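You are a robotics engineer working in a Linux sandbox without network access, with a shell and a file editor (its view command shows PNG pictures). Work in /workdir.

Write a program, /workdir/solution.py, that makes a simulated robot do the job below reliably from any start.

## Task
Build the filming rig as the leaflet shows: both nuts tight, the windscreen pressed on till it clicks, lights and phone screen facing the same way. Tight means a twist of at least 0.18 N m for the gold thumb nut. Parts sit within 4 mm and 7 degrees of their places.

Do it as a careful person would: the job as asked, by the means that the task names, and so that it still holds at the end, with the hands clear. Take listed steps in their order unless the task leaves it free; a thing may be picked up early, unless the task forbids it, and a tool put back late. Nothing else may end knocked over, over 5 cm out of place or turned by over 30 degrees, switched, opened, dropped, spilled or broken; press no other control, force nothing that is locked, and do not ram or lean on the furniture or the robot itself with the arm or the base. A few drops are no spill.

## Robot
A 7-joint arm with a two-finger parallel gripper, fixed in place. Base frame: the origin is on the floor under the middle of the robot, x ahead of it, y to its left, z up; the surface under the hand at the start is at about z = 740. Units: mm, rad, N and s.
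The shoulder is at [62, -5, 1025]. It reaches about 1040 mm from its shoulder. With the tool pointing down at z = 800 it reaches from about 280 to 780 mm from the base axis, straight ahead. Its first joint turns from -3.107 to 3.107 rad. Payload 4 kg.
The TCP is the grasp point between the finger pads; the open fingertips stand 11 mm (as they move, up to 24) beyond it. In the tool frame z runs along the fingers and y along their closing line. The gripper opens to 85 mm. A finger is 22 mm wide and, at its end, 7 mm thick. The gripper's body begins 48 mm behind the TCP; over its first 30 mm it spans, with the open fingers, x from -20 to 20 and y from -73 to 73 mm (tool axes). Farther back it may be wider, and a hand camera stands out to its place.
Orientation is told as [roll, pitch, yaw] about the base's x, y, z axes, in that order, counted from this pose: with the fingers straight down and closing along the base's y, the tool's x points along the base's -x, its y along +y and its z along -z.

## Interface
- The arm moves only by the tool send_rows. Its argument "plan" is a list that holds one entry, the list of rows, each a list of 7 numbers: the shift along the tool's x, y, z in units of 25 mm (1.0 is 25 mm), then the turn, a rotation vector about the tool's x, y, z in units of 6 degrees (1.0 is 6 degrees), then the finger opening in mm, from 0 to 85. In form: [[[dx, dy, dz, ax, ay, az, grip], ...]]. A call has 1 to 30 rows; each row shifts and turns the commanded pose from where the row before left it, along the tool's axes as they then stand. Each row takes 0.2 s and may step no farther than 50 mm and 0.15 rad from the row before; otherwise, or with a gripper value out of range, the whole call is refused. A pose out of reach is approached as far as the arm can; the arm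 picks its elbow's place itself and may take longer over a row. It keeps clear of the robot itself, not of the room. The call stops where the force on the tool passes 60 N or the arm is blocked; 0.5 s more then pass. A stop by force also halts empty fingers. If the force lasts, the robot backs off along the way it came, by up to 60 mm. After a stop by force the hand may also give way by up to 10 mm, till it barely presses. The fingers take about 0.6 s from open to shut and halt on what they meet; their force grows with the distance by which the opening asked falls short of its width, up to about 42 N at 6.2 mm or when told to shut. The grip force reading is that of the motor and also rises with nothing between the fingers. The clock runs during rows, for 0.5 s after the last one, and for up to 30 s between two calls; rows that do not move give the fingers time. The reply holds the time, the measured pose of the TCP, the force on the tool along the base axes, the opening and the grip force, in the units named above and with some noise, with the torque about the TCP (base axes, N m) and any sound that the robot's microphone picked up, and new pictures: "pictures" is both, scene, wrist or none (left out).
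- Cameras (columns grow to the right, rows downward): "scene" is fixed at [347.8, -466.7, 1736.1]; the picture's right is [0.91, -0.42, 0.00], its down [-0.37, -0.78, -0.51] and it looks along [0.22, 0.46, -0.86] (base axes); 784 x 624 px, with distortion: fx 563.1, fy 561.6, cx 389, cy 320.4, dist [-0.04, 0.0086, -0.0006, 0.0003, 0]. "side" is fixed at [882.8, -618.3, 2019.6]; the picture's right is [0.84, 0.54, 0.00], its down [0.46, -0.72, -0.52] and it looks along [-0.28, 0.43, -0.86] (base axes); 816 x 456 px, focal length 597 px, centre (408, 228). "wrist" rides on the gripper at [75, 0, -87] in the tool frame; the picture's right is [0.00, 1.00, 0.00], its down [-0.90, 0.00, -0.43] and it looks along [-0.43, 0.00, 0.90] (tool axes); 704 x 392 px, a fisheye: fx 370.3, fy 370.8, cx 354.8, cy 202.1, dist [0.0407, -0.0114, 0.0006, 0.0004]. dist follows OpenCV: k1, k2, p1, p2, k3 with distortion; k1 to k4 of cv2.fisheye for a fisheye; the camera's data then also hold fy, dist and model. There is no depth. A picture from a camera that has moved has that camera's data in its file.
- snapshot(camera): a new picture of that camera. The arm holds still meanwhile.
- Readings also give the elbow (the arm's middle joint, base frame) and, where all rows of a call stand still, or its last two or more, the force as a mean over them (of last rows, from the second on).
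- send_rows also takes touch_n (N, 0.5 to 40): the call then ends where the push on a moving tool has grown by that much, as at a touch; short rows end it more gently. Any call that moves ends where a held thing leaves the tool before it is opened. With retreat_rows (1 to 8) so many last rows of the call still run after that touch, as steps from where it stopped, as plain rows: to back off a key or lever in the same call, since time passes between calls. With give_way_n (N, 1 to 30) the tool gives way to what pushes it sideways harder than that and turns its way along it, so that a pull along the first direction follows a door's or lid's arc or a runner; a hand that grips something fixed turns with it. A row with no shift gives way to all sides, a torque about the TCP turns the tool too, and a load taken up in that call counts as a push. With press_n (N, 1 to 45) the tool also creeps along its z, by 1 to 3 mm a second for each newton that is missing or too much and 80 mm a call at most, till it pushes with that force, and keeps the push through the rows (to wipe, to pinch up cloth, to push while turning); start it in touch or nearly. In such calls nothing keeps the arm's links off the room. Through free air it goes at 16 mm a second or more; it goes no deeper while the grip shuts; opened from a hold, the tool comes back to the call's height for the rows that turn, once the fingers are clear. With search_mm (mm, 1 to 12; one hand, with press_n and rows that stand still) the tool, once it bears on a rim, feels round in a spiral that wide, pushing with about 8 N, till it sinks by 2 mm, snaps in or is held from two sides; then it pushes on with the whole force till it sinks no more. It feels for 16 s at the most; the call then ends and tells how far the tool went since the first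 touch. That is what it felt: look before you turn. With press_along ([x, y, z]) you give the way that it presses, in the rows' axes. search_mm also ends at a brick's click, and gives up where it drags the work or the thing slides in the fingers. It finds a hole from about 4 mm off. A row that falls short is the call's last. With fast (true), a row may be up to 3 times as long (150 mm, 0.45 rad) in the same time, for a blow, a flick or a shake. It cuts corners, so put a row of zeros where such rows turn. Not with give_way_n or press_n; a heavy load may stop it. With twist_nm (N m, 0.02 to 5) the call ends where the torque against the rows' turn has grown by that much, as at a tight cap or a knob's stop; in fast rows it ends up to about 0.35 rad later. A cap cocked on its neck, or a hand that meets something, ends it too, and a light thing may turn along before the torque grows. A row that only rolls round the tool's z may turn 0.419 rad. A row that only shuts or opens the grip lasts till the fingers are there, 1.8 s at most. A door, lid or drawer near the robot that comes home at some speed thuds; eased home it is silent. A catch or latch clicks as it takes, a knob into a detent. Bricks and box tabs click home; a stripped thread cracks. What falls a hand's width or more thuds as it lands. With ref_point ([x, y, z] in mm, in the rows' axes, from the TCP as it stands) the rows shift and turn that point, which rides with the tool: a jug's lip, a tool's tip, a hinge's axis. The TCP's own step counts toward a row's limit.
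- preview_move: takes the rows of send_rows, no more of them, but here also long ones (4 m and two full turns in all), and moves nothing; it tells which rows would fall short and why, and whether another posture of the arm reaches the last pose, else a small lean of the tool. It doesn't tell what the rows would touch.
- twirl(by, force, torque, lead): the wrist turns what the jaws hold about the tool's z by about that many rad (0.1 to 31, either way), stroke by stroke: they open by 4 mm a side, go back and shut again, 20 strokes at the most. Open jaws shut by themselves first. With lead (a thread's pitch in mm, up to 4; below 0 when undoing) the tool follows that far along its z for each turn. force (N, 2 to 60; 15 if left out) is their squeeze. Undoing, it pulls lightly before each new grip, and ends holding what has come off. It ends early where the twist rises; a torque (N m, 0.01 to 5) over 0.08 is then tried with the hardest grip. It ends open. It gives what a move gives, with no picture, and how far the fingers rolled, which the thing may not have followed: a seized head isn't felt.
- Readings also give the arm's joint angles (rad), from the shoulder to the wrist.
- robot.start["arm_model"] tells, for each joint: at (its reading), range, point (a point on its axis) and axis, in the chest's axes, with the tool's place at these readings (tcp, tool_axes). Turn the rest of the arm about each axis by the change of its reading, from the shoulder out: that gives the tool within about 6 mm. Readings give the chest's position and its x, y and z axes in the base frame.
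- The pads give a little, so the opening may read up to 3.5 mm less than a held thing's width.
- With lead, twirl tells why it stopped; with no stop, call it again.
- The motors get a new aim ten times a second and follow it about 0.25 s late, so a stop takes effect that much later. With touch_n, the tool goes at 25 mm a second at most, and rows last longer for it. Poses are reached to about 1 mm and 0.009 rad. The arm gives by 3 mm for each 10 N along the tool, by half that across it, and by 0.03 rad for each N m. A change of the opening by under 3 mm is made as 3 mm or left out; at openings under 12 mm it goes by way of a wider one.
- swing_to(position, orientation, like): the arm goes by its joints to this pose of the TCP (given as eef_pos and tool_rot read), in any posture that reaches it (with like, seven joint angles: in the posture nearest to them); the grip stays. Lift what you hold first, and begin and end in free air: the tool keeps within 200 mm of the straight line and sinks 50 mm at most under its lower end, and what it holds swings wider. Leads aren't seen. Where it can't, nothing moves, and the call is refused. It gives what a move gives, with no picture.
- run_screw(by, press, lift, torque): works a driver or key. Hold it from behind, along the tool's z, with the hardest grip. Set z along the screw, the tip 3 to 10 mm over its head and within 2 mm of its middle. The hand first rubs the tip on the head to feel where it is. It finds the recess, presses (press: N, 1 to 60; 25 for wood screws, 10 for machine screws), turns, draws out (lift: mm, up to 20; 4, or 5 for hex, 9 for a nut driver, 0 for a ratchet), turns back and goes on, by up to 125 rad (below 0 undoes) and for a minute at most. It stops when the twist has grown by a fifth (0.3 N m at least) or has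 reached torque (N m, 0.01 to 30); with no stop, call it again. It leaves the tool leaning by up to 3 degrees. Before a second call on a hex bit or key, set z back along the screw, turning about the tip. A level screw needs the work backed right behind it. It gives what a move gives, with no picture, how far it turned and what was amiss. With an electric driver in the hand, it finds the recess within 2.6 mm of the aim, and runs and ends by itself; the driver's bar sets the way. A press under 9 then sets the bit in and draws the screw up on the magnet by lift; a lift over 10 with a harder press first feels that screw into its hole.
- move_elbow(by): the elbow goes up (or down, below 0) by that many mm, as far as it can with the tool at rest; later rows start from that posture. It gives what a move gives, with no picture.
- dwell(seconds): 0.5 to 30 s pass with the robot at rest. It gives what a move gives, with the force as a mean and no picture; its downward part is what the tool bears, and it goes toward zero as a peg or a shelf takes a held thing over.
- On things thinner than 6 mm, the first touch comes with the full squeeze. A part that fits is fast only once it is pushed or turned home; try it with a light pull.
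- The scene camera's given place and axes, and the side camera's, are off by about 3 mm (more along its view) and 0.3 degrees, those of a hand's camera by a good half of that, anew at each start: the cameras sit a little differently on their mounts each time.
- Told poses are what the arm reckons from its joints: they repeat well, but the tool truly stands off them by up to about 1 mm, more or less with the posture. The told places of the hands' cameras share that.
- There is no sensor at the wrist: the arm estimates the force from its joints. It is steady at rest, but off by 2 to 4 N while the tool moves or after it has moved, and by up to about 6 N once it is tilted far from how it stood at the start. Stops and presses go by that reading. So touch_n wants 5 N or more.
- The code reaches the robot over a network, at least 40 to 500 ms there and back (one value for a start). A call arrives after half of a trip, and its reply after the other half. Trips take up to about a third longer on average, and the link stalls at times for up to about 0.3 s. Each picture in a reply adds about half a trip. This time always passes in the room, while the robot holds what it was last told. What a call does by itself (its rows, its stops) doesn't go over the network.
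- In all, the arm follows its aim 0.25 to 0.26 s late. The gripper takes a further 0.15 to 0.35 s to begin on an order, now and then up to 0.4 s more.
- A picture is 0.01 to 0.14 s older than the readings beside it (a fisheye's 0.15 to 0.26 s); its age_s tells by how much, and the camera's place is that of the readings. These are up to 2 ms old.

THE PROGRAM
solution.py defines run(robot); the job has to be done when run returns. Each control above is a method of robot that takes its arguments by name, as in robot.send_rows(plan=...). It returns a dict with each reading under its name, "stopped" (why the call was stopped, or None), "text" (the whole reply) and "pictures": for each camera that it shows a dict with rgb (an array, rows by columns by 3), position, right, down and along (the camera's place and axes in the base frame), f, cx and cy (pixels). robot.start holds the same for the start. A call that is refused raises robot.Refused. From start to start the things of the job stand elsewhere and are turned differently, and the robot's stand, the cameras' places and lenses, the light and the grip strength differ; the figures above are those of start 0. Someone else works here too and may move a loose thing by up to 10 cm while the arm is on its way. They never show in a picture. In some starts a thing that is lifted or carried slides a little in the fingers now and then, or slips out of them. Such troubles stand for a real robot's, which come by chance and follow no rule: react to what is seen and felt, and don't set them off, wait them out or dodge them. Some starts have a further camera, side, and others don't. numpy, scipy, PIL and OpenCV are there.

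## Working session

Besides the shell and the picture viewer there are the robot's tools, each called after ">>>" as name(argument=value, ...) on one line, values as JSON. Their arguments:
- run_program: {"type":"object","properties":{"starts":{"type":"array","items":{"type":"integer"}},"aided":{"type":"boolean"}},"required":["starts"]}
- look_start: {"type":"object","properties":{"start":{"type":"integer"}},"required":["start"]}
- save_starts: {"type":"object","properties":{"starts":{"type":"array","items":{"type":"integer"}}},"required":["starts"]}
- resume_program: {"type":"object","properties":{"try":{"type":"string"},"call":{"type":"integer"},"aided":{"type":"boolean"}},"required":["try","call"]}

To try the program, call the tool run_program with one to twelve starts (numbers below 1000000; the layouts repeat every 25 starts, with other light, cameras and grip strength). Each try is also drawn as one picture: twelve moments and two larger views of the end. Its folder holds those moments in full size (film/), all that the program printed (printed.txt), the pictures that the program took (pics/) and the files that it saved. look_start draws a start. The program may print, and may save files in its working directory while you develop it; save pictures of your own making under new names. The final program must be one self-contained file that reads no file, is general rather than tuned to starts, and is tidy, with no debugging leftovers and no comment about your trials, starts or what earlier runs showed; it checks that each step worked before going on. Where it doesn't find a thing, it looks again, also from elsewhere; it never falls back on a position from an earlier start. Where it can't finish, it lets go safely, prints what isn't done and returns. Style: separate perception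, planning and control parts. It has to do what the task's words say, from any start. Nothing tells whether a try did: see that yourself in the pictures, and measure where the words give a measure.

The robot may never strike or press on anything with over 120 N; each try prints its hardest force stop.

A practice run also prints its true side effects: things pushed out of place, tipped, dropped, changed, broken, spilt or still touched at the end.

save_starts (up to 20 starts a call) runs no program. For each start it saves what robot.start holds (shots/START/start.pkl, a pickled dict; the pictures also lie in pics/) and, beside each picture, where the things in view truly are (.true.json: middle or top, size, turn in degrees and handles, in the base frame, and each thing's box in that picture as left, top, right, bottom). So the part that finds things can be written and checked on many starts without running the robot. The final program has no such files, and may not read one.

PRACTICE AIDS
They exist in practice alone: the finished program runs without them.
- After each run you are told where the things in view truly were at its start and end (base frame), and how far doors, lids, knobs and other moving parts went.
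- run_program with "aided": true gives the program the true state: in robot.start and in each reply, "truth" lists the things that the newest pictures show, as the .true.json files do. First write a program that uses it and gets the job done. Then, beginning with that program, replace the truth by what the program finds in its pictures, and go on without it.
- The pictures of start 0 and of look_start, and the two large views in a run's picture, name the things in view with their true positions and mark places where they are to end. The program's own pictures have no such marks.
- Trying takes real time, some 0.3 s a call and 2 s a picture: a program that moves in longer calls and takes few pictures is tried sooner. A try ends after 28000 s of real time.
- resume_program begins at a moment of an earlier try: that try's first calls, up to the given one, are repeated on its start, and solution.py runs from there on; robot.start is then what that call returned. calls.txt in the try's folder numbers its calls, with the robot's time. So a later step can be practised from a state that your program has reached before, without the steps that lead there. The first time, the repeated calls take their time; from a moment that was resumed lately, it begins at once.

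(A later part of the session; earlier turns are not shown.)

```bash
cd /workdir; cat src/45_world.py src/47_closeup.py src/50_kinematics.py src/55_space.py
```

```text
# =====================================================================================
# Perception: the picture of the whole table
# =====================================================================================

LARGE_KINDS = (BAR, PEG_BLOCK, SLOTTED_BLOCK, BASE, LEAFLET)
WANTED = (BAR, PEG_BLOCK, SLOTTED_BLOCK, BASE, RING_LIGHT, POP_SHIELD, PHONE, FILTER, MICROPHONE,
          CRADLE, MOUNT, WINDSCREEN, NUT, NUT, LEAFLET, BATTERY, FILL_LIGHT)
CONVINCING = 0.38


def is_stored(thing):
    """Whether a part stands in one of the blocks."""
    return (not thing.seat and any(kind is thing.kind for kind, _, _ in STORES)
            and tilt_of(thing.frame) < 0.3 and thing.frame[2, 3] > TABLE_Z + 3)


class World:
    """The table and the things that have been found on it."""

    def __init__(self, table=None, things=()):
        self.table, self.things = table, list(things)

    def copy(self):
        return World(self.table, [replace(thing) for thing in self.things])

    def with_moved(self, thing, frame):
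        """A copy in which the thing stands at this frame, and the thing's counterpart in it."""
        world = self.copy()
        twin = world.things[self.things.index(thing)]
        world.move(twin, frame)
        return world, twin

    def loose(self, kind):
        return [thing for thing in self.all(kind) if not thing.seat]

    def open_seats(self):
        return [seat for seat in SEATS if not any(thing.seat is seat for thing in self.things)]

    def all(self, kind):
        return [thing for thing in self.things if thing.kind is kind]

    def the(self, kind):
        return self.all(kind)[0]

    def missing(self):
        return [kind for i, kind in enumerate(WANTED) if WANTED[:i + 1].count(kind) > len(self.all(kind))]

    def solids(self, *left_out):
        return Solids.union([thing.solids for thing in self.things if thing not in left_out])

    def riders(self, thing):
        """What goes along when this thing is moved."""
        direct = [t for t in self.things if (t.seat.host is thing.kind if t.seat else
                                             is_stored(t) and any(s[:2] == (t.kind, thing.kind) for s in STORES))]
        return direct + [t for rider in direct for t in self.riders(rider)]

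    def move(self, thing, frame):
        change = frame @ inv(thing.frame)
        for t in (thing, *self.riders(thing)):
            t.frame = change @ t.frame

    def inset(self, places):
        """How far these places lie within the table's edges."""
        local = (places[..., :2] - self.table[:2, 3]) @ self.table[:2, :2]
        return (TABLE.size[:2] / 2 - np.abs(local)).min(-1)

    def find_table(self, views, bearing):
        guess = SHOULDER + 600 * heading(bearing)
        plane = Field(views, guess - 1150, guess + 1150, 8, Solids())
        fit = search(TABLE, plane, Solids(), lambda places: norm(places - guess[:2]) < 400)
        if rating(fit) > 0.25:
            away = (fit.frame[:3, 3] - SHOULDER) @ fit.frame[:3, 1] > 0
            self.table = fit.frame if away else fit.frame @ HALF_TURN

    def find_missing(self, views, kinds=WANTED):
        """Searches the whole table for what has not been found yet."""
        corners, fields = apply(self.table, TABLE.skin), {}
        for kind in [kind for kind in self.missing() if kind in kinds]:
            others = self.solids()
            fit = self.search_stores(kind, views, others)
            if rating(fit) < 0.3:
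                cell, border = (4, 200) if kind in LARGE_KINDS else (2.5, 50)
                if cell not in fields:
                    fields[cell] = Field(views, corners.min(0) - border, corners.max(0) + border, cell, others)
                fit = self.search_table(kind, fields[cell], others, lambda places: self.inset(places) > 0)
                if rating(fit) < CONVINCING:
                    continue
            self.things.append(Thing(kind, fit.frame))

    def search_stores(self, kind, views, others):
        return search_stores(kind, {thing.kind: thing.frame for thing in self.things}, views, others)

    def search_table(self, kind, plane, others, allowed):
        fit = search(kind, plane, others, allowed)
        if rating(fit) < 0.45 and kind not in LARGE_KINDS:
            leaning = search(kind, plane, others, allowed, leaning=True)
            fit = leaning if rating(leaning) > 1.15 * rating(fit) else fit
        return fit

# =====================================================================================
# Perception: following things from close by
# =====================================================================================

RESTING = springs((5, 5, 0.6), (0.002, 0.002, 0.1))
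STANDING = springs((5, 5, 0.6), (0.005, 0.005, 0.03))
HELD = springs((0.4, 0.15, 0.05), (0.002, 0.005, 0.004))
SLIPPING = springs((4, 0.2, 4), (0.01, 0.2, 0.01))
PRESENT = 0.3


def visible_share(thing, views, others):
    """How much of a thing the best of the views shows."""
    points = apply(thing.frame, thing.kind.skin[::max(1, len(thing.kind.skin) // 40)])
    others = others.near(thing.middle, thing.kind.radius + 150)
    return max(view.shows(points, others).mean() for view in views)


def refit(world, thing, views):
    """A new fit of a thing that should be about where it was."""
    stiffness = STANDING if thing.seat or is_stored(thing) else RESTING
    others = world.solids(thing)
    fit = examine(thing.kind, thing.frame, views, others, stiffness, (7, 4, 2.5, 2))
    if rating(fit) < 0.6:
        fit = polished(thing.kind, fit, views, others, stiffness, 2.5)
    return fit


def search_near(world, thing, views, radius=130):
    """Searches round its last place for a thing that has been moved."""
    kind, others, last = thing.kind, world.solids(thing, *world.riders(thing)), thing.middle
    reach = radius + kind.radius + 15
    plane = Field(views, last - reach, last + reach, 4 if kind in LARGE_KINDS else 2, others)

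    def allowed(places):
        return (norm(places - last[:2]) < radius) & (world.inset(places) > 0)

    return world.search_table(kind, plane, others, allowed)


def fit_load(kind, in_hand, view):
    """Where a held part sits in the tool frame, and whether it has slipped from where it was taken."""
    views, grip_point = [view.from_hand()], apply(inv(in_hand), 10 * Z)

    def fitted(start, stiffness, reaches):
        return examine(kind, start, views, Solids(), stiffness, reaches, start, grip_point)

    firm = fitted(in_hand, HELD, (5, 3, 2, 2))
    down = -view.tool[2, :3] * (1, 0, 1)
    starts = [in_hand]
    if rating(firm) < 0.6:
        starts = [shifted(turned_about(in_hand, angle * DEG * Y, 10 * Z), slide * down)
                  for angle in (0, 6, -6, 13, -13, 22, -22) for slide in (0, 4, 8)]
    loose = max((fitted(start, SLIPPING, (9, 6, 4, 2.5, 2)) for start in starts), key=rating)
    slipped = rating(loose) > 1.3 * rating(firm) + 0.05
    return (loose if slipped else firm), slipped

# =====================================================================================
# Planning: the arm's postures
# =====================================================================================

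UPPER_ARM, FOREARM, WRIST_TO_TCP = 420.8, 314.3, 309.5
JOINT_LOW = np.array([-2.95, -2.1, -2.95, 0.33, -2.9, 0.12, -2.85])
JOINT_HIGH = np.array([2.95, 2.1, 2.95, 2.47, 2.9, 1.97, 2.85])
FINGERS_DOWN = np.diag([-1.0, 1.0, -1.0])


def tool_of(joints):
    """Where the tool stands at these joint angles."""
    q = joints
    upper = turn(q[0] * Z) @ turn(q[1] * Y)
    fore = upper @ turn(-q[2] * Z) @ turn(q[3] * Y)
    hand = fore @ turn(-q[4] * Z) @ turn(q[5] * Y) @ turn((math.pi - q[6]) * Z)
    return pose(SHOULDER + UPPER_ARM * upper[:, 2] + FOREARM * fore[:, 2] + WRIST_TO_TCP * hand[:, 2], hand)


def posture(tool):
    """The joint angles, with the elbow up and the wrist bent down, that give this tool pose; None if out of reach."""
    x, y, z = tool[:3, 3] - WRIST_TO_TCP * tool[:3, 2] - SHOULDER
    bend = (x * x + y * y + z * z - UPPER_ARM ** 2 - FOREARM ** 2) / (2 * UPPER_ARM * FOREARM)
    if not math.cos(JOINT_HIGH[3]) < bend < math.cos(JOINT_LOW[3]) or math.hypot(x, y) < 130:
        return None
    q1, q4 = math.atan2(y, x), math.acos(bend)
    q2 = math.atan2(math.hypot(x, y), z) - math.atan2(FOREARM * math.sin(q4), UPPER_ARM + FOREARM * bend)
    m = turn(-(q2 + q4) * Y) @ turn(-q1 * Z) @ tool[:3, :3]
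    q = np.array([q1, q2, 0, q4, -math.atan2(m[1, 2], m[0, 2]), math.acos(min(m[2, 2], 1)), math.atan2(m[2, 1], m[2, 0])])
    return q if ((q > JOINT_LOW) & (q < JOINT_HIGH)).all() else None


def strain_of(joints):
    """Grows as the joints near the ends of their ranges."""
    slack = np.minimum(joints - JOINT_LOW, JOINT_HIGH - joints) / np.array([1, 1, 1, 0.4, 1.2, 0.3, 1.2])
    return float((np.maximum(1 - slack, 0) ** 2).sum())


def strain_along(*tools):
    """The greatest strain on the way through these tool poses; infinite if the arm cannot go that way."""
    chain = []
    for tool in tools:
        joints = posture(tool)
        if joints is None or (chain and np.abs(joints - chain[-1]).max() > 1.0):
            return math.inf
        chain.append(joints)
    return max(map(strain_of, chain))


def blend(a, b, share):
    """The pose that lies this share of the way from a to b."""
    rotvec = rotvec_of(b[:3, :3] @ a[:3, :3].T)
    return pose(a[:3, 3] + share * (b[:3, 3] - a[:3, 3]), turn(share * rotvec) @ a[:3, :3])


def camera_stand(eye, bearing, lean):
    """The tool pose that puts the hand camera at the eye, leaning from straight down toward the bearing."""
    along = heading(bearing) * math.sin(lean) - Z * math.cos(lean)
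    right = heading(bearing - math.pi / 2)
    return pose(eye, np.array([right, np.cross(along, right), along]).T) @ inv(CAMERA_MOUNT)

# =====================================================================================
# Planning: free space and routes
# =====================================================================================

@functools.lru_cache(maxsize=None)
def hand_body(opening):
    """Points on the hand (tool frame), each with the distance that it has to keep from things."""
    fingers, layers = finger_shape(opening), []
    for shape, step in ((fingers, 5), (fingers, 10), (wrist_shape(), 17)):
        points = shape.skin(step)[0]
        behind = tip_reach(opening) - points[:, 2]
        keep = (behind < 37.5) == (step == 5)
        layers.append(np.column_stack([points, np.interp(behind, (0, 10, 40, 100, 200), (1, 1, 3, 8, 15))])[keep])
    return np.vstack(layers)


def part_body(kind, frame=np.eye(4)):
    return np.column_stack([apply(frame, kind.skin), np.ones(len(kind.skin))])


def laden_body(opening, kind, in_hand):
    return np.vstack([hand_body(round(opening)), part_body(kind, in_hand)])


class Space:
    """Tells how freely the hand and its load stand among the things, the table, the walls and the robot."""
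    AMPLE = 30.0

    def __init__(self, world, *left_out):
        self.table, self.solids = world.table, world.solids(*left_out)
        reach = (np.abs(self.solids.rot) @ self.solids.half[..., None])[..., 0] + self.AMPLE
        self.low, self.high = self.solids.centre - reach, self.solids.centre + reach

    def overstep(self, points, keep):
        """By how much the points come too near the table, the walls round it or the robot's stand."""
        local = (points - self.table[:3, 3]) @ self.table[:3, :3]
        beyond = np.maximum(np.abs(local[:, 0]) - TABLE.size[0] / 2, local[:, 1] - TABLE.size[1] / 2)
        column = np.maximum(norm(points[:, :2] - SHOULDER[:2]) - 95, points[:, 2] - SHOULDER[2] - 200)
        return max(0.0, (keep - np.minimum.reduce([points[:, 2] - TABLE_Z, 35 - beyond, column])).max())

    def clearance(self, body, *tools, enough=0.0):
        """The least room to spare at these tool poses; the search ends once it is less than enough."""
        least = self.AMPLE
        for tool in tools:
            points = apply(tool, body[:, :3])
            overstep = self.overstep(points, body[:, 3])
            low = points[:, 2] < self.high[:, 2].max(initial=0)
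            points, keep = points[low], body[low, 3]
            for some in np.array_split(np.argsort(points[:, 2]), 3) if len(points) > 2 and overstep <= -enough else []:
                near = ((self.low < points[some].max(0)) & (self.high > points[some].min(0))).all(1)
                if near.any():
                    least = min(least, (self.solids[near].distances(points[some]).min(1) - keep[some]).min())
            least = min(least, -overstep) if overstep else least
            if least < enough:
                break
        return least

    def line_is_free(self, body, start, end):
        """Whether the straight way keeps clear of everything, or at least no tighter than its ends."""
        need = min(self.clearance(body, start, end, enough=-np.inf) - 0.5, 2)
        length = max(norm(end[:3, 3] - start[:3, 3]), 200 * angle_between(start, end), 1)
        tools = [blend(start, end, share) for share in spread(0, 1, 8 / length)]
        return self.clearance(body, *tools, enough=min(need, 0)) >= need

    def along_swing(self, body, start, end):
        tools = swing_path(start, end)
        lowest = min((body[:, :3] @ tool[2, :3]).min() + tool[2, 3] for tool in tools)
        return min(lowest - TABLE_Z, self.clearance(body, *tools))


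def swing_path(start, end):
    count = 2 + int(np.abs(end - start) @ (600, 500, 300, 400, 200, 350, 150) / 35)
    return [tool_of(joints) for joints in np.linspace(start, end, count)]


def raised(tool, z):
    """The pose at height z over the tool's, drawn toward a middling distance as far as the reach demands."""
    out = (tool[:3, 3] - WRIST_TO_TCP * tool[:3, 2] - SHOULDER) * (1, 1, 0)
    poses = (shifted(tool, max(z - tool[2, 3], 0) * Z + drawn * unit(out) * np.sign(400 - norm(out)))
             for drawn in range(0, 260, 15))
    return next((high for high in poses if posture(high) is not None), None)


def climb(space, body, low, high):
    """Poses from low to high: straight if that is free, else by way of a step back or aside."""
    if norm(high[:3, 3] - low[:3, 3]) < 1:
        return [low]
    if space.line_is_free(body, low, high):
        return [low, high]
    ways = [-low[:3, 2], unit(low[:3, 2] * (-1, -1, 0))] + [heading(a) for a in spread(0, 2 * math.pi, 0.8)]
    for far, way in itertools.product((40, 90, 150), ways):
        via = shifted(low, far * way)
        for path in ([low, via, high], [low, via, shifted(via, max(high[2, 3] - via[2, 3], 0) * Z), high]):
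            if strain_along(*path[1:]) < math.inf and all(space.line_is_free(body, *leg) for leg in zip(path, path[1:])):
                return path
    return None


def plan_route(space, body, tool, goal):
    """A way to the goal: poses to rise through, joint angles to swing to, poses to sink through; or None."""
    close = norm(goal[:3, 3] - tool[:3, 3]) < 150 and angle_between(tool, goal) < 0.4
    if close and space.line_is_free(body, tool, goal):
        return [goal], None, []
    for spare, rise in itertools.product((22, 8), range(0, 400, 30)):
        z = max(tool[2, 3], goal[2, 3]) + rise
        first, last = raised(tool, z), raised(goal, z)
        if first is None or last is None or space.along_swing(body, posture(first), posture(last)) < spare:
            continue
        up, down = climb(space, body, tool, first), climb(space, body, goal, last)
        if up and down:
            return up[1:], posture(last), down[-2::-1]
    return None


def survey_stands(bearing):
    """Tool poses from which the hand camera, taken together, sees all of a table that lies toward the bearing."""
    arcs = ((380, 1170, 5, (45, 15, -15, -45)), (615, 1220, 2, (-33, 0, 33)))
    tools = [camera_stand(SHOULDER * (1, 1, 0) + far * heading(bearing + a * DEG) + z * Z, bearing + a * DEG, lean * DEG)
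             for far, z, lean, angles in arcs for a in angles]
    return [tool for tool in tools if posture(tool) is not None]


def vantages(space, body, tool, thing, others):
    """Poses a little above and beside the tool's from which the camera sees the thing, best first."""
    points = apply(thing.frame, thing.kind.skin[::max(1, len(thing.kind.skin) // 40)])
    sideways = unit(tool[:3, 1] * (1, 1, 0))
    found = []
    for far, up, side in itertools.product((70, 45, 20), (40, 75, 15), (1, -1)):
        stand = shifted(tool, up * Z + far * side * sideways)
        if (len(found) < 4 and strain_along(stand, tool) < math.inf and space.clearance(body, stand) > 10
                and space.line_is_free(body, stand, tool)):
            hidden = others.crossed(apply(stand, CAMERA_MOUNT[:3, 3]), points).any(1).mean()
            found.append((hidden + 0.03 * len(found), stand))
    return [stand for _, stand in sorted(found, key=lambda pair: pair[0])]
```

```bash
cd /workdir; cat src/60_grasps.py src/65_steps.py src/70_arm.py
```

```text
# =====================================================================================
# Planning: how to take a part and bring it to its place
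# =====================================================================================

STAND_OFF, LIFT, HOVER = 50.0, 28.0, 7.0


@dataclass
class Grasp:
    hand: np.ndarray       # the tool's pose in the part's frame
    width: float
    opening: float         # of the fingers on the way in
    lean: float            # the part rolls by this angle as the fingers shut
    cost: float

    @property
    def release(self):
        return min(self.width + 8, WIDEST)

    def tool_at(self, kind, frame):
        """The tool's pose to take a part that lies at this frame."""
        tool = frame @ self.hand
        if not self.lean:
            return tool
        rolled = turned_about(frame, self.lean * tool[:3, 0], apply(frame, kind.middle))
        sunk = apply(frame, kind.skin)[:, 2].min() - apply(rolled, kind.skin)[:, 2].min()
        return shifted(rolled, sunk * Z) @ self.hand


@dataclass
class Target:
    frame: np.ndarray      # the part's pose at the end
    seat: Seat = None      # without one, the part is only set on the table, to be taken anew
    cost: float = 0.0      # of all that remains to be done with it


@dataclass
class Transfer:
    grasp: Grasp
    target: Target
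    cost: float


def backed(tool, distance):
    return shifted(tool, -distance * tool[:3, 2])


def grasp_choices(thing):
    """All ways to take a thing from above; each is a list of grasps that differ in depth and opening."""
    rot = thing.frame[:3, :3]
    level = math.atan2(-rot[2, 0], rot[2, 1])
    for hold in thing.kind.holds:
        axes = [heading(level + a * DEG) for a in range(0, 180, 15)] if hold.axis is None else [hold.axis]
        leans = (0,) if hold.axis is None or is_stored(thing) else (0, 6 * DEG, -6 * DEG, 12 * DEG, -12 * DEG)
        openings = sorted({min(hold.width + extra, WIDEST) for extra in (16, 8)}, reverse=True)
        for axis, angle in itertools.product(axes, np.arange(-180, 180, 7.5) * DEG):
            approach = turn(angle * axis) @ (-Z if abs(axis[2]) < 0.5 else X)
            if abs(rot[2] @ axis) > 0.33 or rot[2] @ approach > -0.45:
                continue
            for side, lean in itertools.product((1, -1), leans):
                hand = pose(hold.spot, np.array([np.cross(side * axis, approach), side * axis, approach]).T)
                cost = hold.cost + 0.8 * math.acos(min(-rot[2] @ approach, 1)) ** 2 + (1 + 8 * abs(lean)) * (lean != 0)
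                yield [Grasp(backed(hand, tip_reach(hold.width) - depth), hold.width, opening, lean,
                             cost + 0.15 * i + 0.3 * j)
                       for j, opening in enumerate(openings) for i, depth in enumerate(hold.depths)]


def crowding(clearance):
    return 2.0 * max(0.0, 1 - clearance / 10) ** 2 if clearance >= 0 else math.inf


class TransferPlanner:
    """Finds the grasp that suits both where a thing lies and where it is to go."""

    def __init__(self, world, thing):
        self.thing, self.kind = thing, thing.kind
        self.space = Space(world, thing)
        self.picks, self.pick_costs = [], {}
        for grasps in grasp_choices(thing):
            tool = grasps[0].tool_at(thing.kind, thing.frame)
            strain = strain_along(backed(tool, STAND_OFF), tool, shifted(tool, LIFT * Z))
            if strain < math.inf:
                self.picks.append((grasps[0].cost + 0.5 * strain, tool, grasps))
        self.picks.sort(key=lambda pick: pick[0])

    def room_cost(self, grasp, opening, tool):
        """The cost of coming in or leaving with the fingers this far open, and of having them shut there."""
        shut, wide = hand_body(round(grasp.width)), hand_body(round(opening))
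        if self.space.clearance(shut, tool) < 0 or self.space.clearance(wide, tool) < 0:
            return math.inf
        return crowding(self.space.clearance(wide, *(backed(tool, d) for d in (8, 20, 35, STAND_OFF))))

    def lift_cost(self, grasp, tool, lift):
        """The cost of getting away with the load: straight up, or out from under something."""
        laden = laden_body(grasp.width, self.kind, inv(grasp.hand))
        lifted = shifted(tool, lift * Z)
        if self.space.clearance(hand_body(round(grasp.width)), shifted(tool, lift / 2 * Z)) < 0:
            return math.inf
        for cost, way in ((0, Z), (1, unit(tool[:3, 2] * (-1, -1, 0)))):
            if self.space.clearance(laden, *(shifted(lifted, d * way) for d in range(0, 100, 18))) >= 1:
                return cost
        return math.inf

    def pick_cost(self, grasp):
        if id(grasp) not in self.pick_costs:
            tool = grasp.tool_at(self.kind, self.thing.frame)
            cost = self.room_cost(grasp, grasp.opening, tool)
            if cost < math.inf:
                fingers = apply(grasp.hand, hand_body(round(grasp.opening))[:, :3])
                fits = self.kind.shape.solids.distances(fingers).min() >= 1
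                cost += self.lift_cost(grasp, tool, LIFT) if fits else math.inf
            self.pick_costs[id(grasp)] = cost
        return self.pick_costs[id(grasp)]

    def best(self, targets, bound=math.inf):
        """The cheapest transfer to one of the targets, if there is one that costs less than the bound."""
        best, slack = None, 0.1
        for base_cost, pick_tool, grasps in self.picks if targets else []:
            if base_cost + min(target.cost for target in targets) + slack >= bound:
                break
            places = []
            for target in targets:
                tool = target.frame @ grasps[0].hand
                tilt, drop = tilt_of(tool, -Z), HOVER + (target.seat.entry if target.seat else 15)
                cost = base_cost + target.cost + 1.6 * tilt ** 2
                if tilt <= (3 if target.seat and self.kind is NUT else 62) * DEG and cost + slack < bound:
                    cost += strain_along(shifted(tool, drop * Z), tool, backed(tool, STAND_OFF))
                    places.append((cost + 0.05 * angle_between(pick_tool, tool), target, drop))
            for (cost, target, drop), grasp in itertools.product(sorted(places, key=lambda p: p[0]), grasps):
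                cost += grasp.cost - grasps[0].cost
                if cost + slack < bound and cost + self.pick_cost(grasp) < bound:
                    tool = target.frame @ grasp.hand
                    cost += self.pick_cost(grasp) + self.room_cost(grasp, grasp.release, tool)
                    if cost < bound and self.lift_cost(grasp, tool, drop) == 0:
                        best, bound = Transfer(grasp, target, cost), cost
                    slack += 0.03 * (best is not None)
        return best

# =====================================================================================
# Planning: the steps of the build
# =====================================================================================

REGRASP, FAILED = 3.5, 100.0
DRAG_LEVER, DRAG_GRIP = 100.0, 72.0


def seat_targets(world, seat):
    """The poses, all equally right, that the part may have in its seat."""
    count, host = seat.kind.turns or 12, world.the(seat.host)
    return [Target(host.frame @ pose(seat.place, turn(2 * math.pi * i / count * Z)), seat) for i in range(count)]


def seat_room(world, seat):
    """How far a part, in its seat and on the way down to it, stays from all that is not part of the rig.
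    For a nut, the hand that turns it counts too."""
    space = Space(world, *(t for t in world.things if t.seat or t.kind in (BASE, seat.kind)))
    frames = [target.frame for target in seat_targets(world, seat)]
    if seat.kind is NUT:
        return space.clearance(hand_body(42), *(frame @ pose(26 * Z, FINGERS_DOWN) for frame in frames))
    return space.clearance(part_body(seat.kind), *(shifted(frames[0], up * Z) for up in range(0, 70, 14)))


def free_places(world, thing, count=3):
    """Roomy places on the table, within easy reach and away from where the bar will be."""
    places = np.array([SHOULDER * (1, 1, 0) + far * heading(a) + TABLE_Z * Z
                       for far in range(320, 650, 25) for a in spread(-2, 2, 0.06)])
    places = places[world.inset(places) > 45 + thing.kind.radius]
    solids = Solids.union([world.solids(thing), BAR.shape.solids.moved(world.the(BASE).frame)])
    room = np.min([solids.distances(places + z * Z).min(1) for z in (10, 70, 130)], axis=0) - thing.kind.radius
    worth = np.where(room > 8, np.minimum(room, 90) - 0.15 * np.abs(norm(places[:, :2] - SHOULDER[:2]) - 470), -np.inf)
    found = []
    while len(found) < count and np.isfinite(worth.max(initial=-np.inf)):
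        found.append(places[worth.argmax()])
        worth[norm(places - found[-1]) < 110] = -np.inf
    return found


def resting_poses(kind, down, place):
    return [kind.resting(down, place, yaw) for yaw in spread(0, 2 * math.pi, math.pi / 4)]


def relays(world, thing, frames, onward, bound):
    """Those of the poses on the table from which the thing can go on to one of the onward targets."""
    found = []
    for frame in frames:
        second = TransferPlanner(*world.with_moved(thing, frame)).best(onward, bound - REGRASP)
        if second:
            rolls = [0] if thing.kind.turns or tilt_of(frame) < 0.1 else spread(0, 2 * math.pi, math.pi / 6)
            found += [Target(frame @ pose(rot=turn(a * Z)), cost=second.cost + REGRASP) for a in rolls]
            bound = min(bound, second.cost + REGRASP + 2)
    return found


def plan_transfer(world, thing, seat=None):
    """The next transfer that brings a thing toward its seat, or (without one) toward standing at a free place.
    Where that takes more than one grasp, the thing is first stood up or laid down handier."""
    kind, planner = thing.kind, TransferPlanner(world, thing)
    onward = seat_targets(world, seat) if seat else []
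    best = planner.best(onward)
    if is_stored(thing) or (best and best.cost < REGRASP + 1.5):
        return best
    places = free_places(world, thing)
    for rank, place in enumerate(places if kind.stands else []):
        frames = resting_poses(kind, kind.downs[0], place)
        standing = (relays(world, thing, frames, onward[:kind.turns or 12], FAILED) if seat
                    else [Target(frame, cost=REGRASP) for frame in frames])
        onward += [replace(target, cost=target.cost + 0.2 * rank) for target in standing]
    best = planner.best(onward)
    lying = sorted(kind.downs[kind.stands:], key=lambda down: thing.frame[2, :3] @ unit(down))
    for down, place in itertools.product(lying, places):
        bound = best.cost if best else FAILED
        if bound < 2 * REGRASP + 3:
            break
        better = planner.best(relays(world, thing, resting_poses(kind, down, place), onward, bound), bound)
        if better or best:
            return better or best
    return best


def plan_step(world, seat):
    """The loose thing that gets into the seat most easily, and its next transfer; (None, None) if none does."""
    plans = [(thing, plan_transfer(world, thing, seat)) for thing in world.loose(seat.kind)]
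    return min((p for p in plans if p[1]), key=lambda p: p[1].cost, default=(None, None))


def rehearse(world, base_frame, bound=math.inf):
    """What each step of the build would cost with the base at this pose, and which things lie awkwardly for it.
    Ends early once the sum passes the bound."""
    trial, costs, awkward = world.with_moved(world.the(BASE), base_frame)[0], [], []
    for seat in trial.open_seats():
        targets, spare = seat_targets(trial, seat), trial.loose(seat.kind)
        limit = FAILED if is_stored(spare[0]) else REGRASP + 2
        plans = [(TransferPlanner(trial, thing).best(targets, limit), thing) for thing in spare]
        cost, thing = min(((plan.cost if plan else FAILED, thing) for plan, thing in plans), key=lambda pair: pair[0])
        if cost == FAILED and not is_stored(thing):
            awkward.append(world.things[trial.things.index(thing)])
            frames = [f for place in free_places(trial, thing, 2) for f in resting_poses(thing.kind, thing.kind.downs[0], place)]
            cost = min((target.cost + 2 for target in relays(trial, thing, frames[::3], targets, FAILED)), default=FAILED)
        costs.append(min(cost + 2 * crowding(seat_room(trial, seat) / 1.5 - 2), FAILED))
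        thing.frame, thing.seat = targets[0].frame, seat
        if sum(costs) > bound:
            break
    return costs, awkward


@dataclass
class Drag:
    """The base is drawn along by one post: it slides lengthwise, and turns about its other end."""
    side: int
    angle: float
    slide: float

    def base_at(self, frame, share=1.0):
        pivot = apply(frame, -self.side * DRAG_LEVER * X)
        return turned_about(frame @ pose(share * self.slide * X), share * self.angle * Z, pivot)

    def tools(self, frame, yaw):
        hand = pose((self.side * POST_X, 0, DRAG_GRIP), turn(yaw * Z) @ FINGERS_DOWN)
        return [self.base_at(frame, share) @ hand for share in np.linspace(0, 1, 7)]


def drag_path(world, drag):
    """The tool's poses for a drag, or None if the base or the hand has no room for it."""
    base = world.the(BASE)
    space = Space(world, base)
    if space.clearance(part_body(BASE), *(drag.base_at(base.frame, share) for share in (0.3, 0.6, 1, 1.1))) < 4:
        return None
    paths = [drag.tools(base.frame, yaw) for yaw in (0, math.pi)]
    paths = [path for path in paths if strain_along(*path) < math.inf and space.clearance(hand_body(40), *path) > 4]
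    return min(paths, key=lambda path: strain_along(*path), default=None)


def rig_has_room(world, base_frame):
    trial = world.with_moved(world.the(BASE), base_frame)[0]
    for seat in trial.open_seats():
        if seat_room(trial, seat) < 4:
            return False
        thing = trial.loose(seat.kind)[0]
        thing.frame, thing.seat = seat_targets(trial, seat)[0].frame, seat
    return True


def plan_site(world, first_frame):
    """Chooses which way the rig faces and whether the base is first drawn a little aside, staying near its first pose.
    Gives the base's present pose with that facing, the drag or None, and the things that will lie awkwardly."""
    now = world.the(BASE).frame
    drags = [Drag(side, angle * DEG, slide) for side in (1, -1) for angle in (0, 8, -8, 16, -16, 23, -23)
             for slide in (0, 15, -15, 28, -28, 40, -40) if angle or slide]
    options = [(0.0, None)] + sorted(((3 + 4 * abs(d.angle) + 0.03 * abs(d.slide), d) for d in drags), key=lambda o: o[0])
    best, bound, slack = None, math.inf, 0.0
    for effort, drag in options:
        frame = drag.base_at(now) if drag else now
        turned = math.asin(abs(frame[:3, 0] @ first_frame[:3, 1]))
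        if effort + 9 + slack > bound:
            break
        if drag and (norm(frame[:3, 3] - first_frame[:3, 3]) > 44 or turned > 25 * DEG or not drag_path(world, drag)):
            continue
        for facing in (np.eye(4), HALF_TURN):
            if not drag or rig_has_room(world, frame @ facing):
                costs, awkward = rehearse(world, frame @ facing, bound - effort)
                if effort + sum(costs) < bound:
                    best, bound = (facing, drag, awkward), effort + sum(costs)
                slack += 0.5 * (bound < FAILED)
    return best

# =====================================================================================
# Control: moving the arm and the fingers
# =====================================================================================

ROW_SECONDS, ROW_SHIFT, ROW_TURN, MOST_ROWS = 0.2, 25.0, 6 * DEG, 30


class Arm:
    """Sends moves to the robot; keeps its latest readings and the pose that it aims at."""

    def __init__(self, robot):
        self.robot = robot
        self.bias = np.zeros(3)
        self.asked = WIDEST
        self.note(robot.start)

    def note(self, reply, aim=None):
        """Takes over a reply's readings; tool poses are kept in line with the hand camera's told place."""
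        self.reply = reply
        self.joints = np.array(reply['joint angles'], float)
        self.opening = float(reply['grip_width'])
        self.force = np.array(reply.get('mean force', reply['ft_force']), float)
        picture = (reply.get('pictures') or {}).get('wrist')
        if picture:
            self.tool = camera_frame(picture) @ inv(CAMERA_MOUNT)
            self.bias += (self.tool[:3, 3] - reply['eef_pos'] - self.bias) * (0.1 if self.bias.any() else 1)
        else:
            rot = Rotation.from_euler('xyz', reply['tool_rot']).as_matrix() @ FINGERS_DOWN
            self.tool = pose(self.bias + reply['eef_pos'], rot)
        self.aim = self.tool if aim is None or reply['stopped'] else aim
        return not reply['stopped']

    def heard(self, sound):
        return any(line.startswith('heard') and sound in line for line in self.reply['text'].splitlines())

    def follow(self, poses, **options):
        """Sends one row for each pose; tells whether the rows ran to their end."""
        for i in range(0, len(poses), MOST_ROWS):
            some = poses[i:i + MOST_ROWS]
            steps = [inv(a) @ b for a, b in zip([self.aim, *some], some)]
            rows = np.array([[*(s[:3, 3] / ROW_SHIFT), *(rotvec_of(s[:3, :3]) / ROW_TURN), self.asked] for s in steps])
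            if not self.note(self.robot.send_rows(plan=[rows.round(6).tolist()], **options), some[-1]):
                return False
        return True

    def move(self, *goals, speed=230, settle=0, **options):
        """Goes in straight lines through the goals, easing in and out of each."""
        poses = []
        for origin, goal in zip((self.aim, *goals), goals):
            length = max(norm(goal[:3, 3] - origin[:3, 3]), 340 * angle_between(origin, goal))
            count = max(1, math.ceil(1.5 * length / (speed * ROW_SECONDS)))
            poses += [blend(origin, goal, s * s * (3 - 2 * s)) for s in np.arange(1, count + 1) / count]
        return self.follow(poses + poses[-1:] * settle, **options)

    def move_by(self, shift, **options):
        return self.move(shifted(self.aim, shift), **options)

    def rest(self, rows, **options):
        return self.follow([self.aim] * rows, **options)

    def swing(self, joints):
        """Goes by the joints to this posture; where the robot refuses that, by rows along the same way."""
        start = self.joints
        hops = math.ceil(np.abs((joints - start) / (1.1, 1, 1, 1, 1.4, 0.9, 2.2)).max() + 1e-6)
        for stop in np.linspace(start, joints, hops + 1)[1:]:
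            tool = tool_of(stop)
            angles = Rotation.from_matrix(tool[:3, :3] @ FINGERS_DOWN).as_euler('xyz')
            try:
                arrived = self.note(self.robot.swing_to(position=(tool[:3, 3] - self.bias).tolist(),
                                                        orientation=angles.tolist(), like=stop.tolist()), tool)
            except self.robot.Refused:
                arrived = self.move(*swing_path(self.joints, stop)[1:])
            if not arrived:
                return False
        return True

    def grip(self, opening):
        self.asked = float(np.clip(opening, 0, WIDEST))
        self.rest(2)
        return self.opening

    def picture(self):
        """A picture of the hand camera, taken once the arm has come to rest in free air."""
        self.rest(2, pictures='wrist')
        if norm(self.tool[:3, 3] - self.aim[:3, 3]) > 1.5 or angle_between(self.tool, self.aim) > 0.015:
            self.aim = self.tool
        return self.reply['pictures']['wrist']
```

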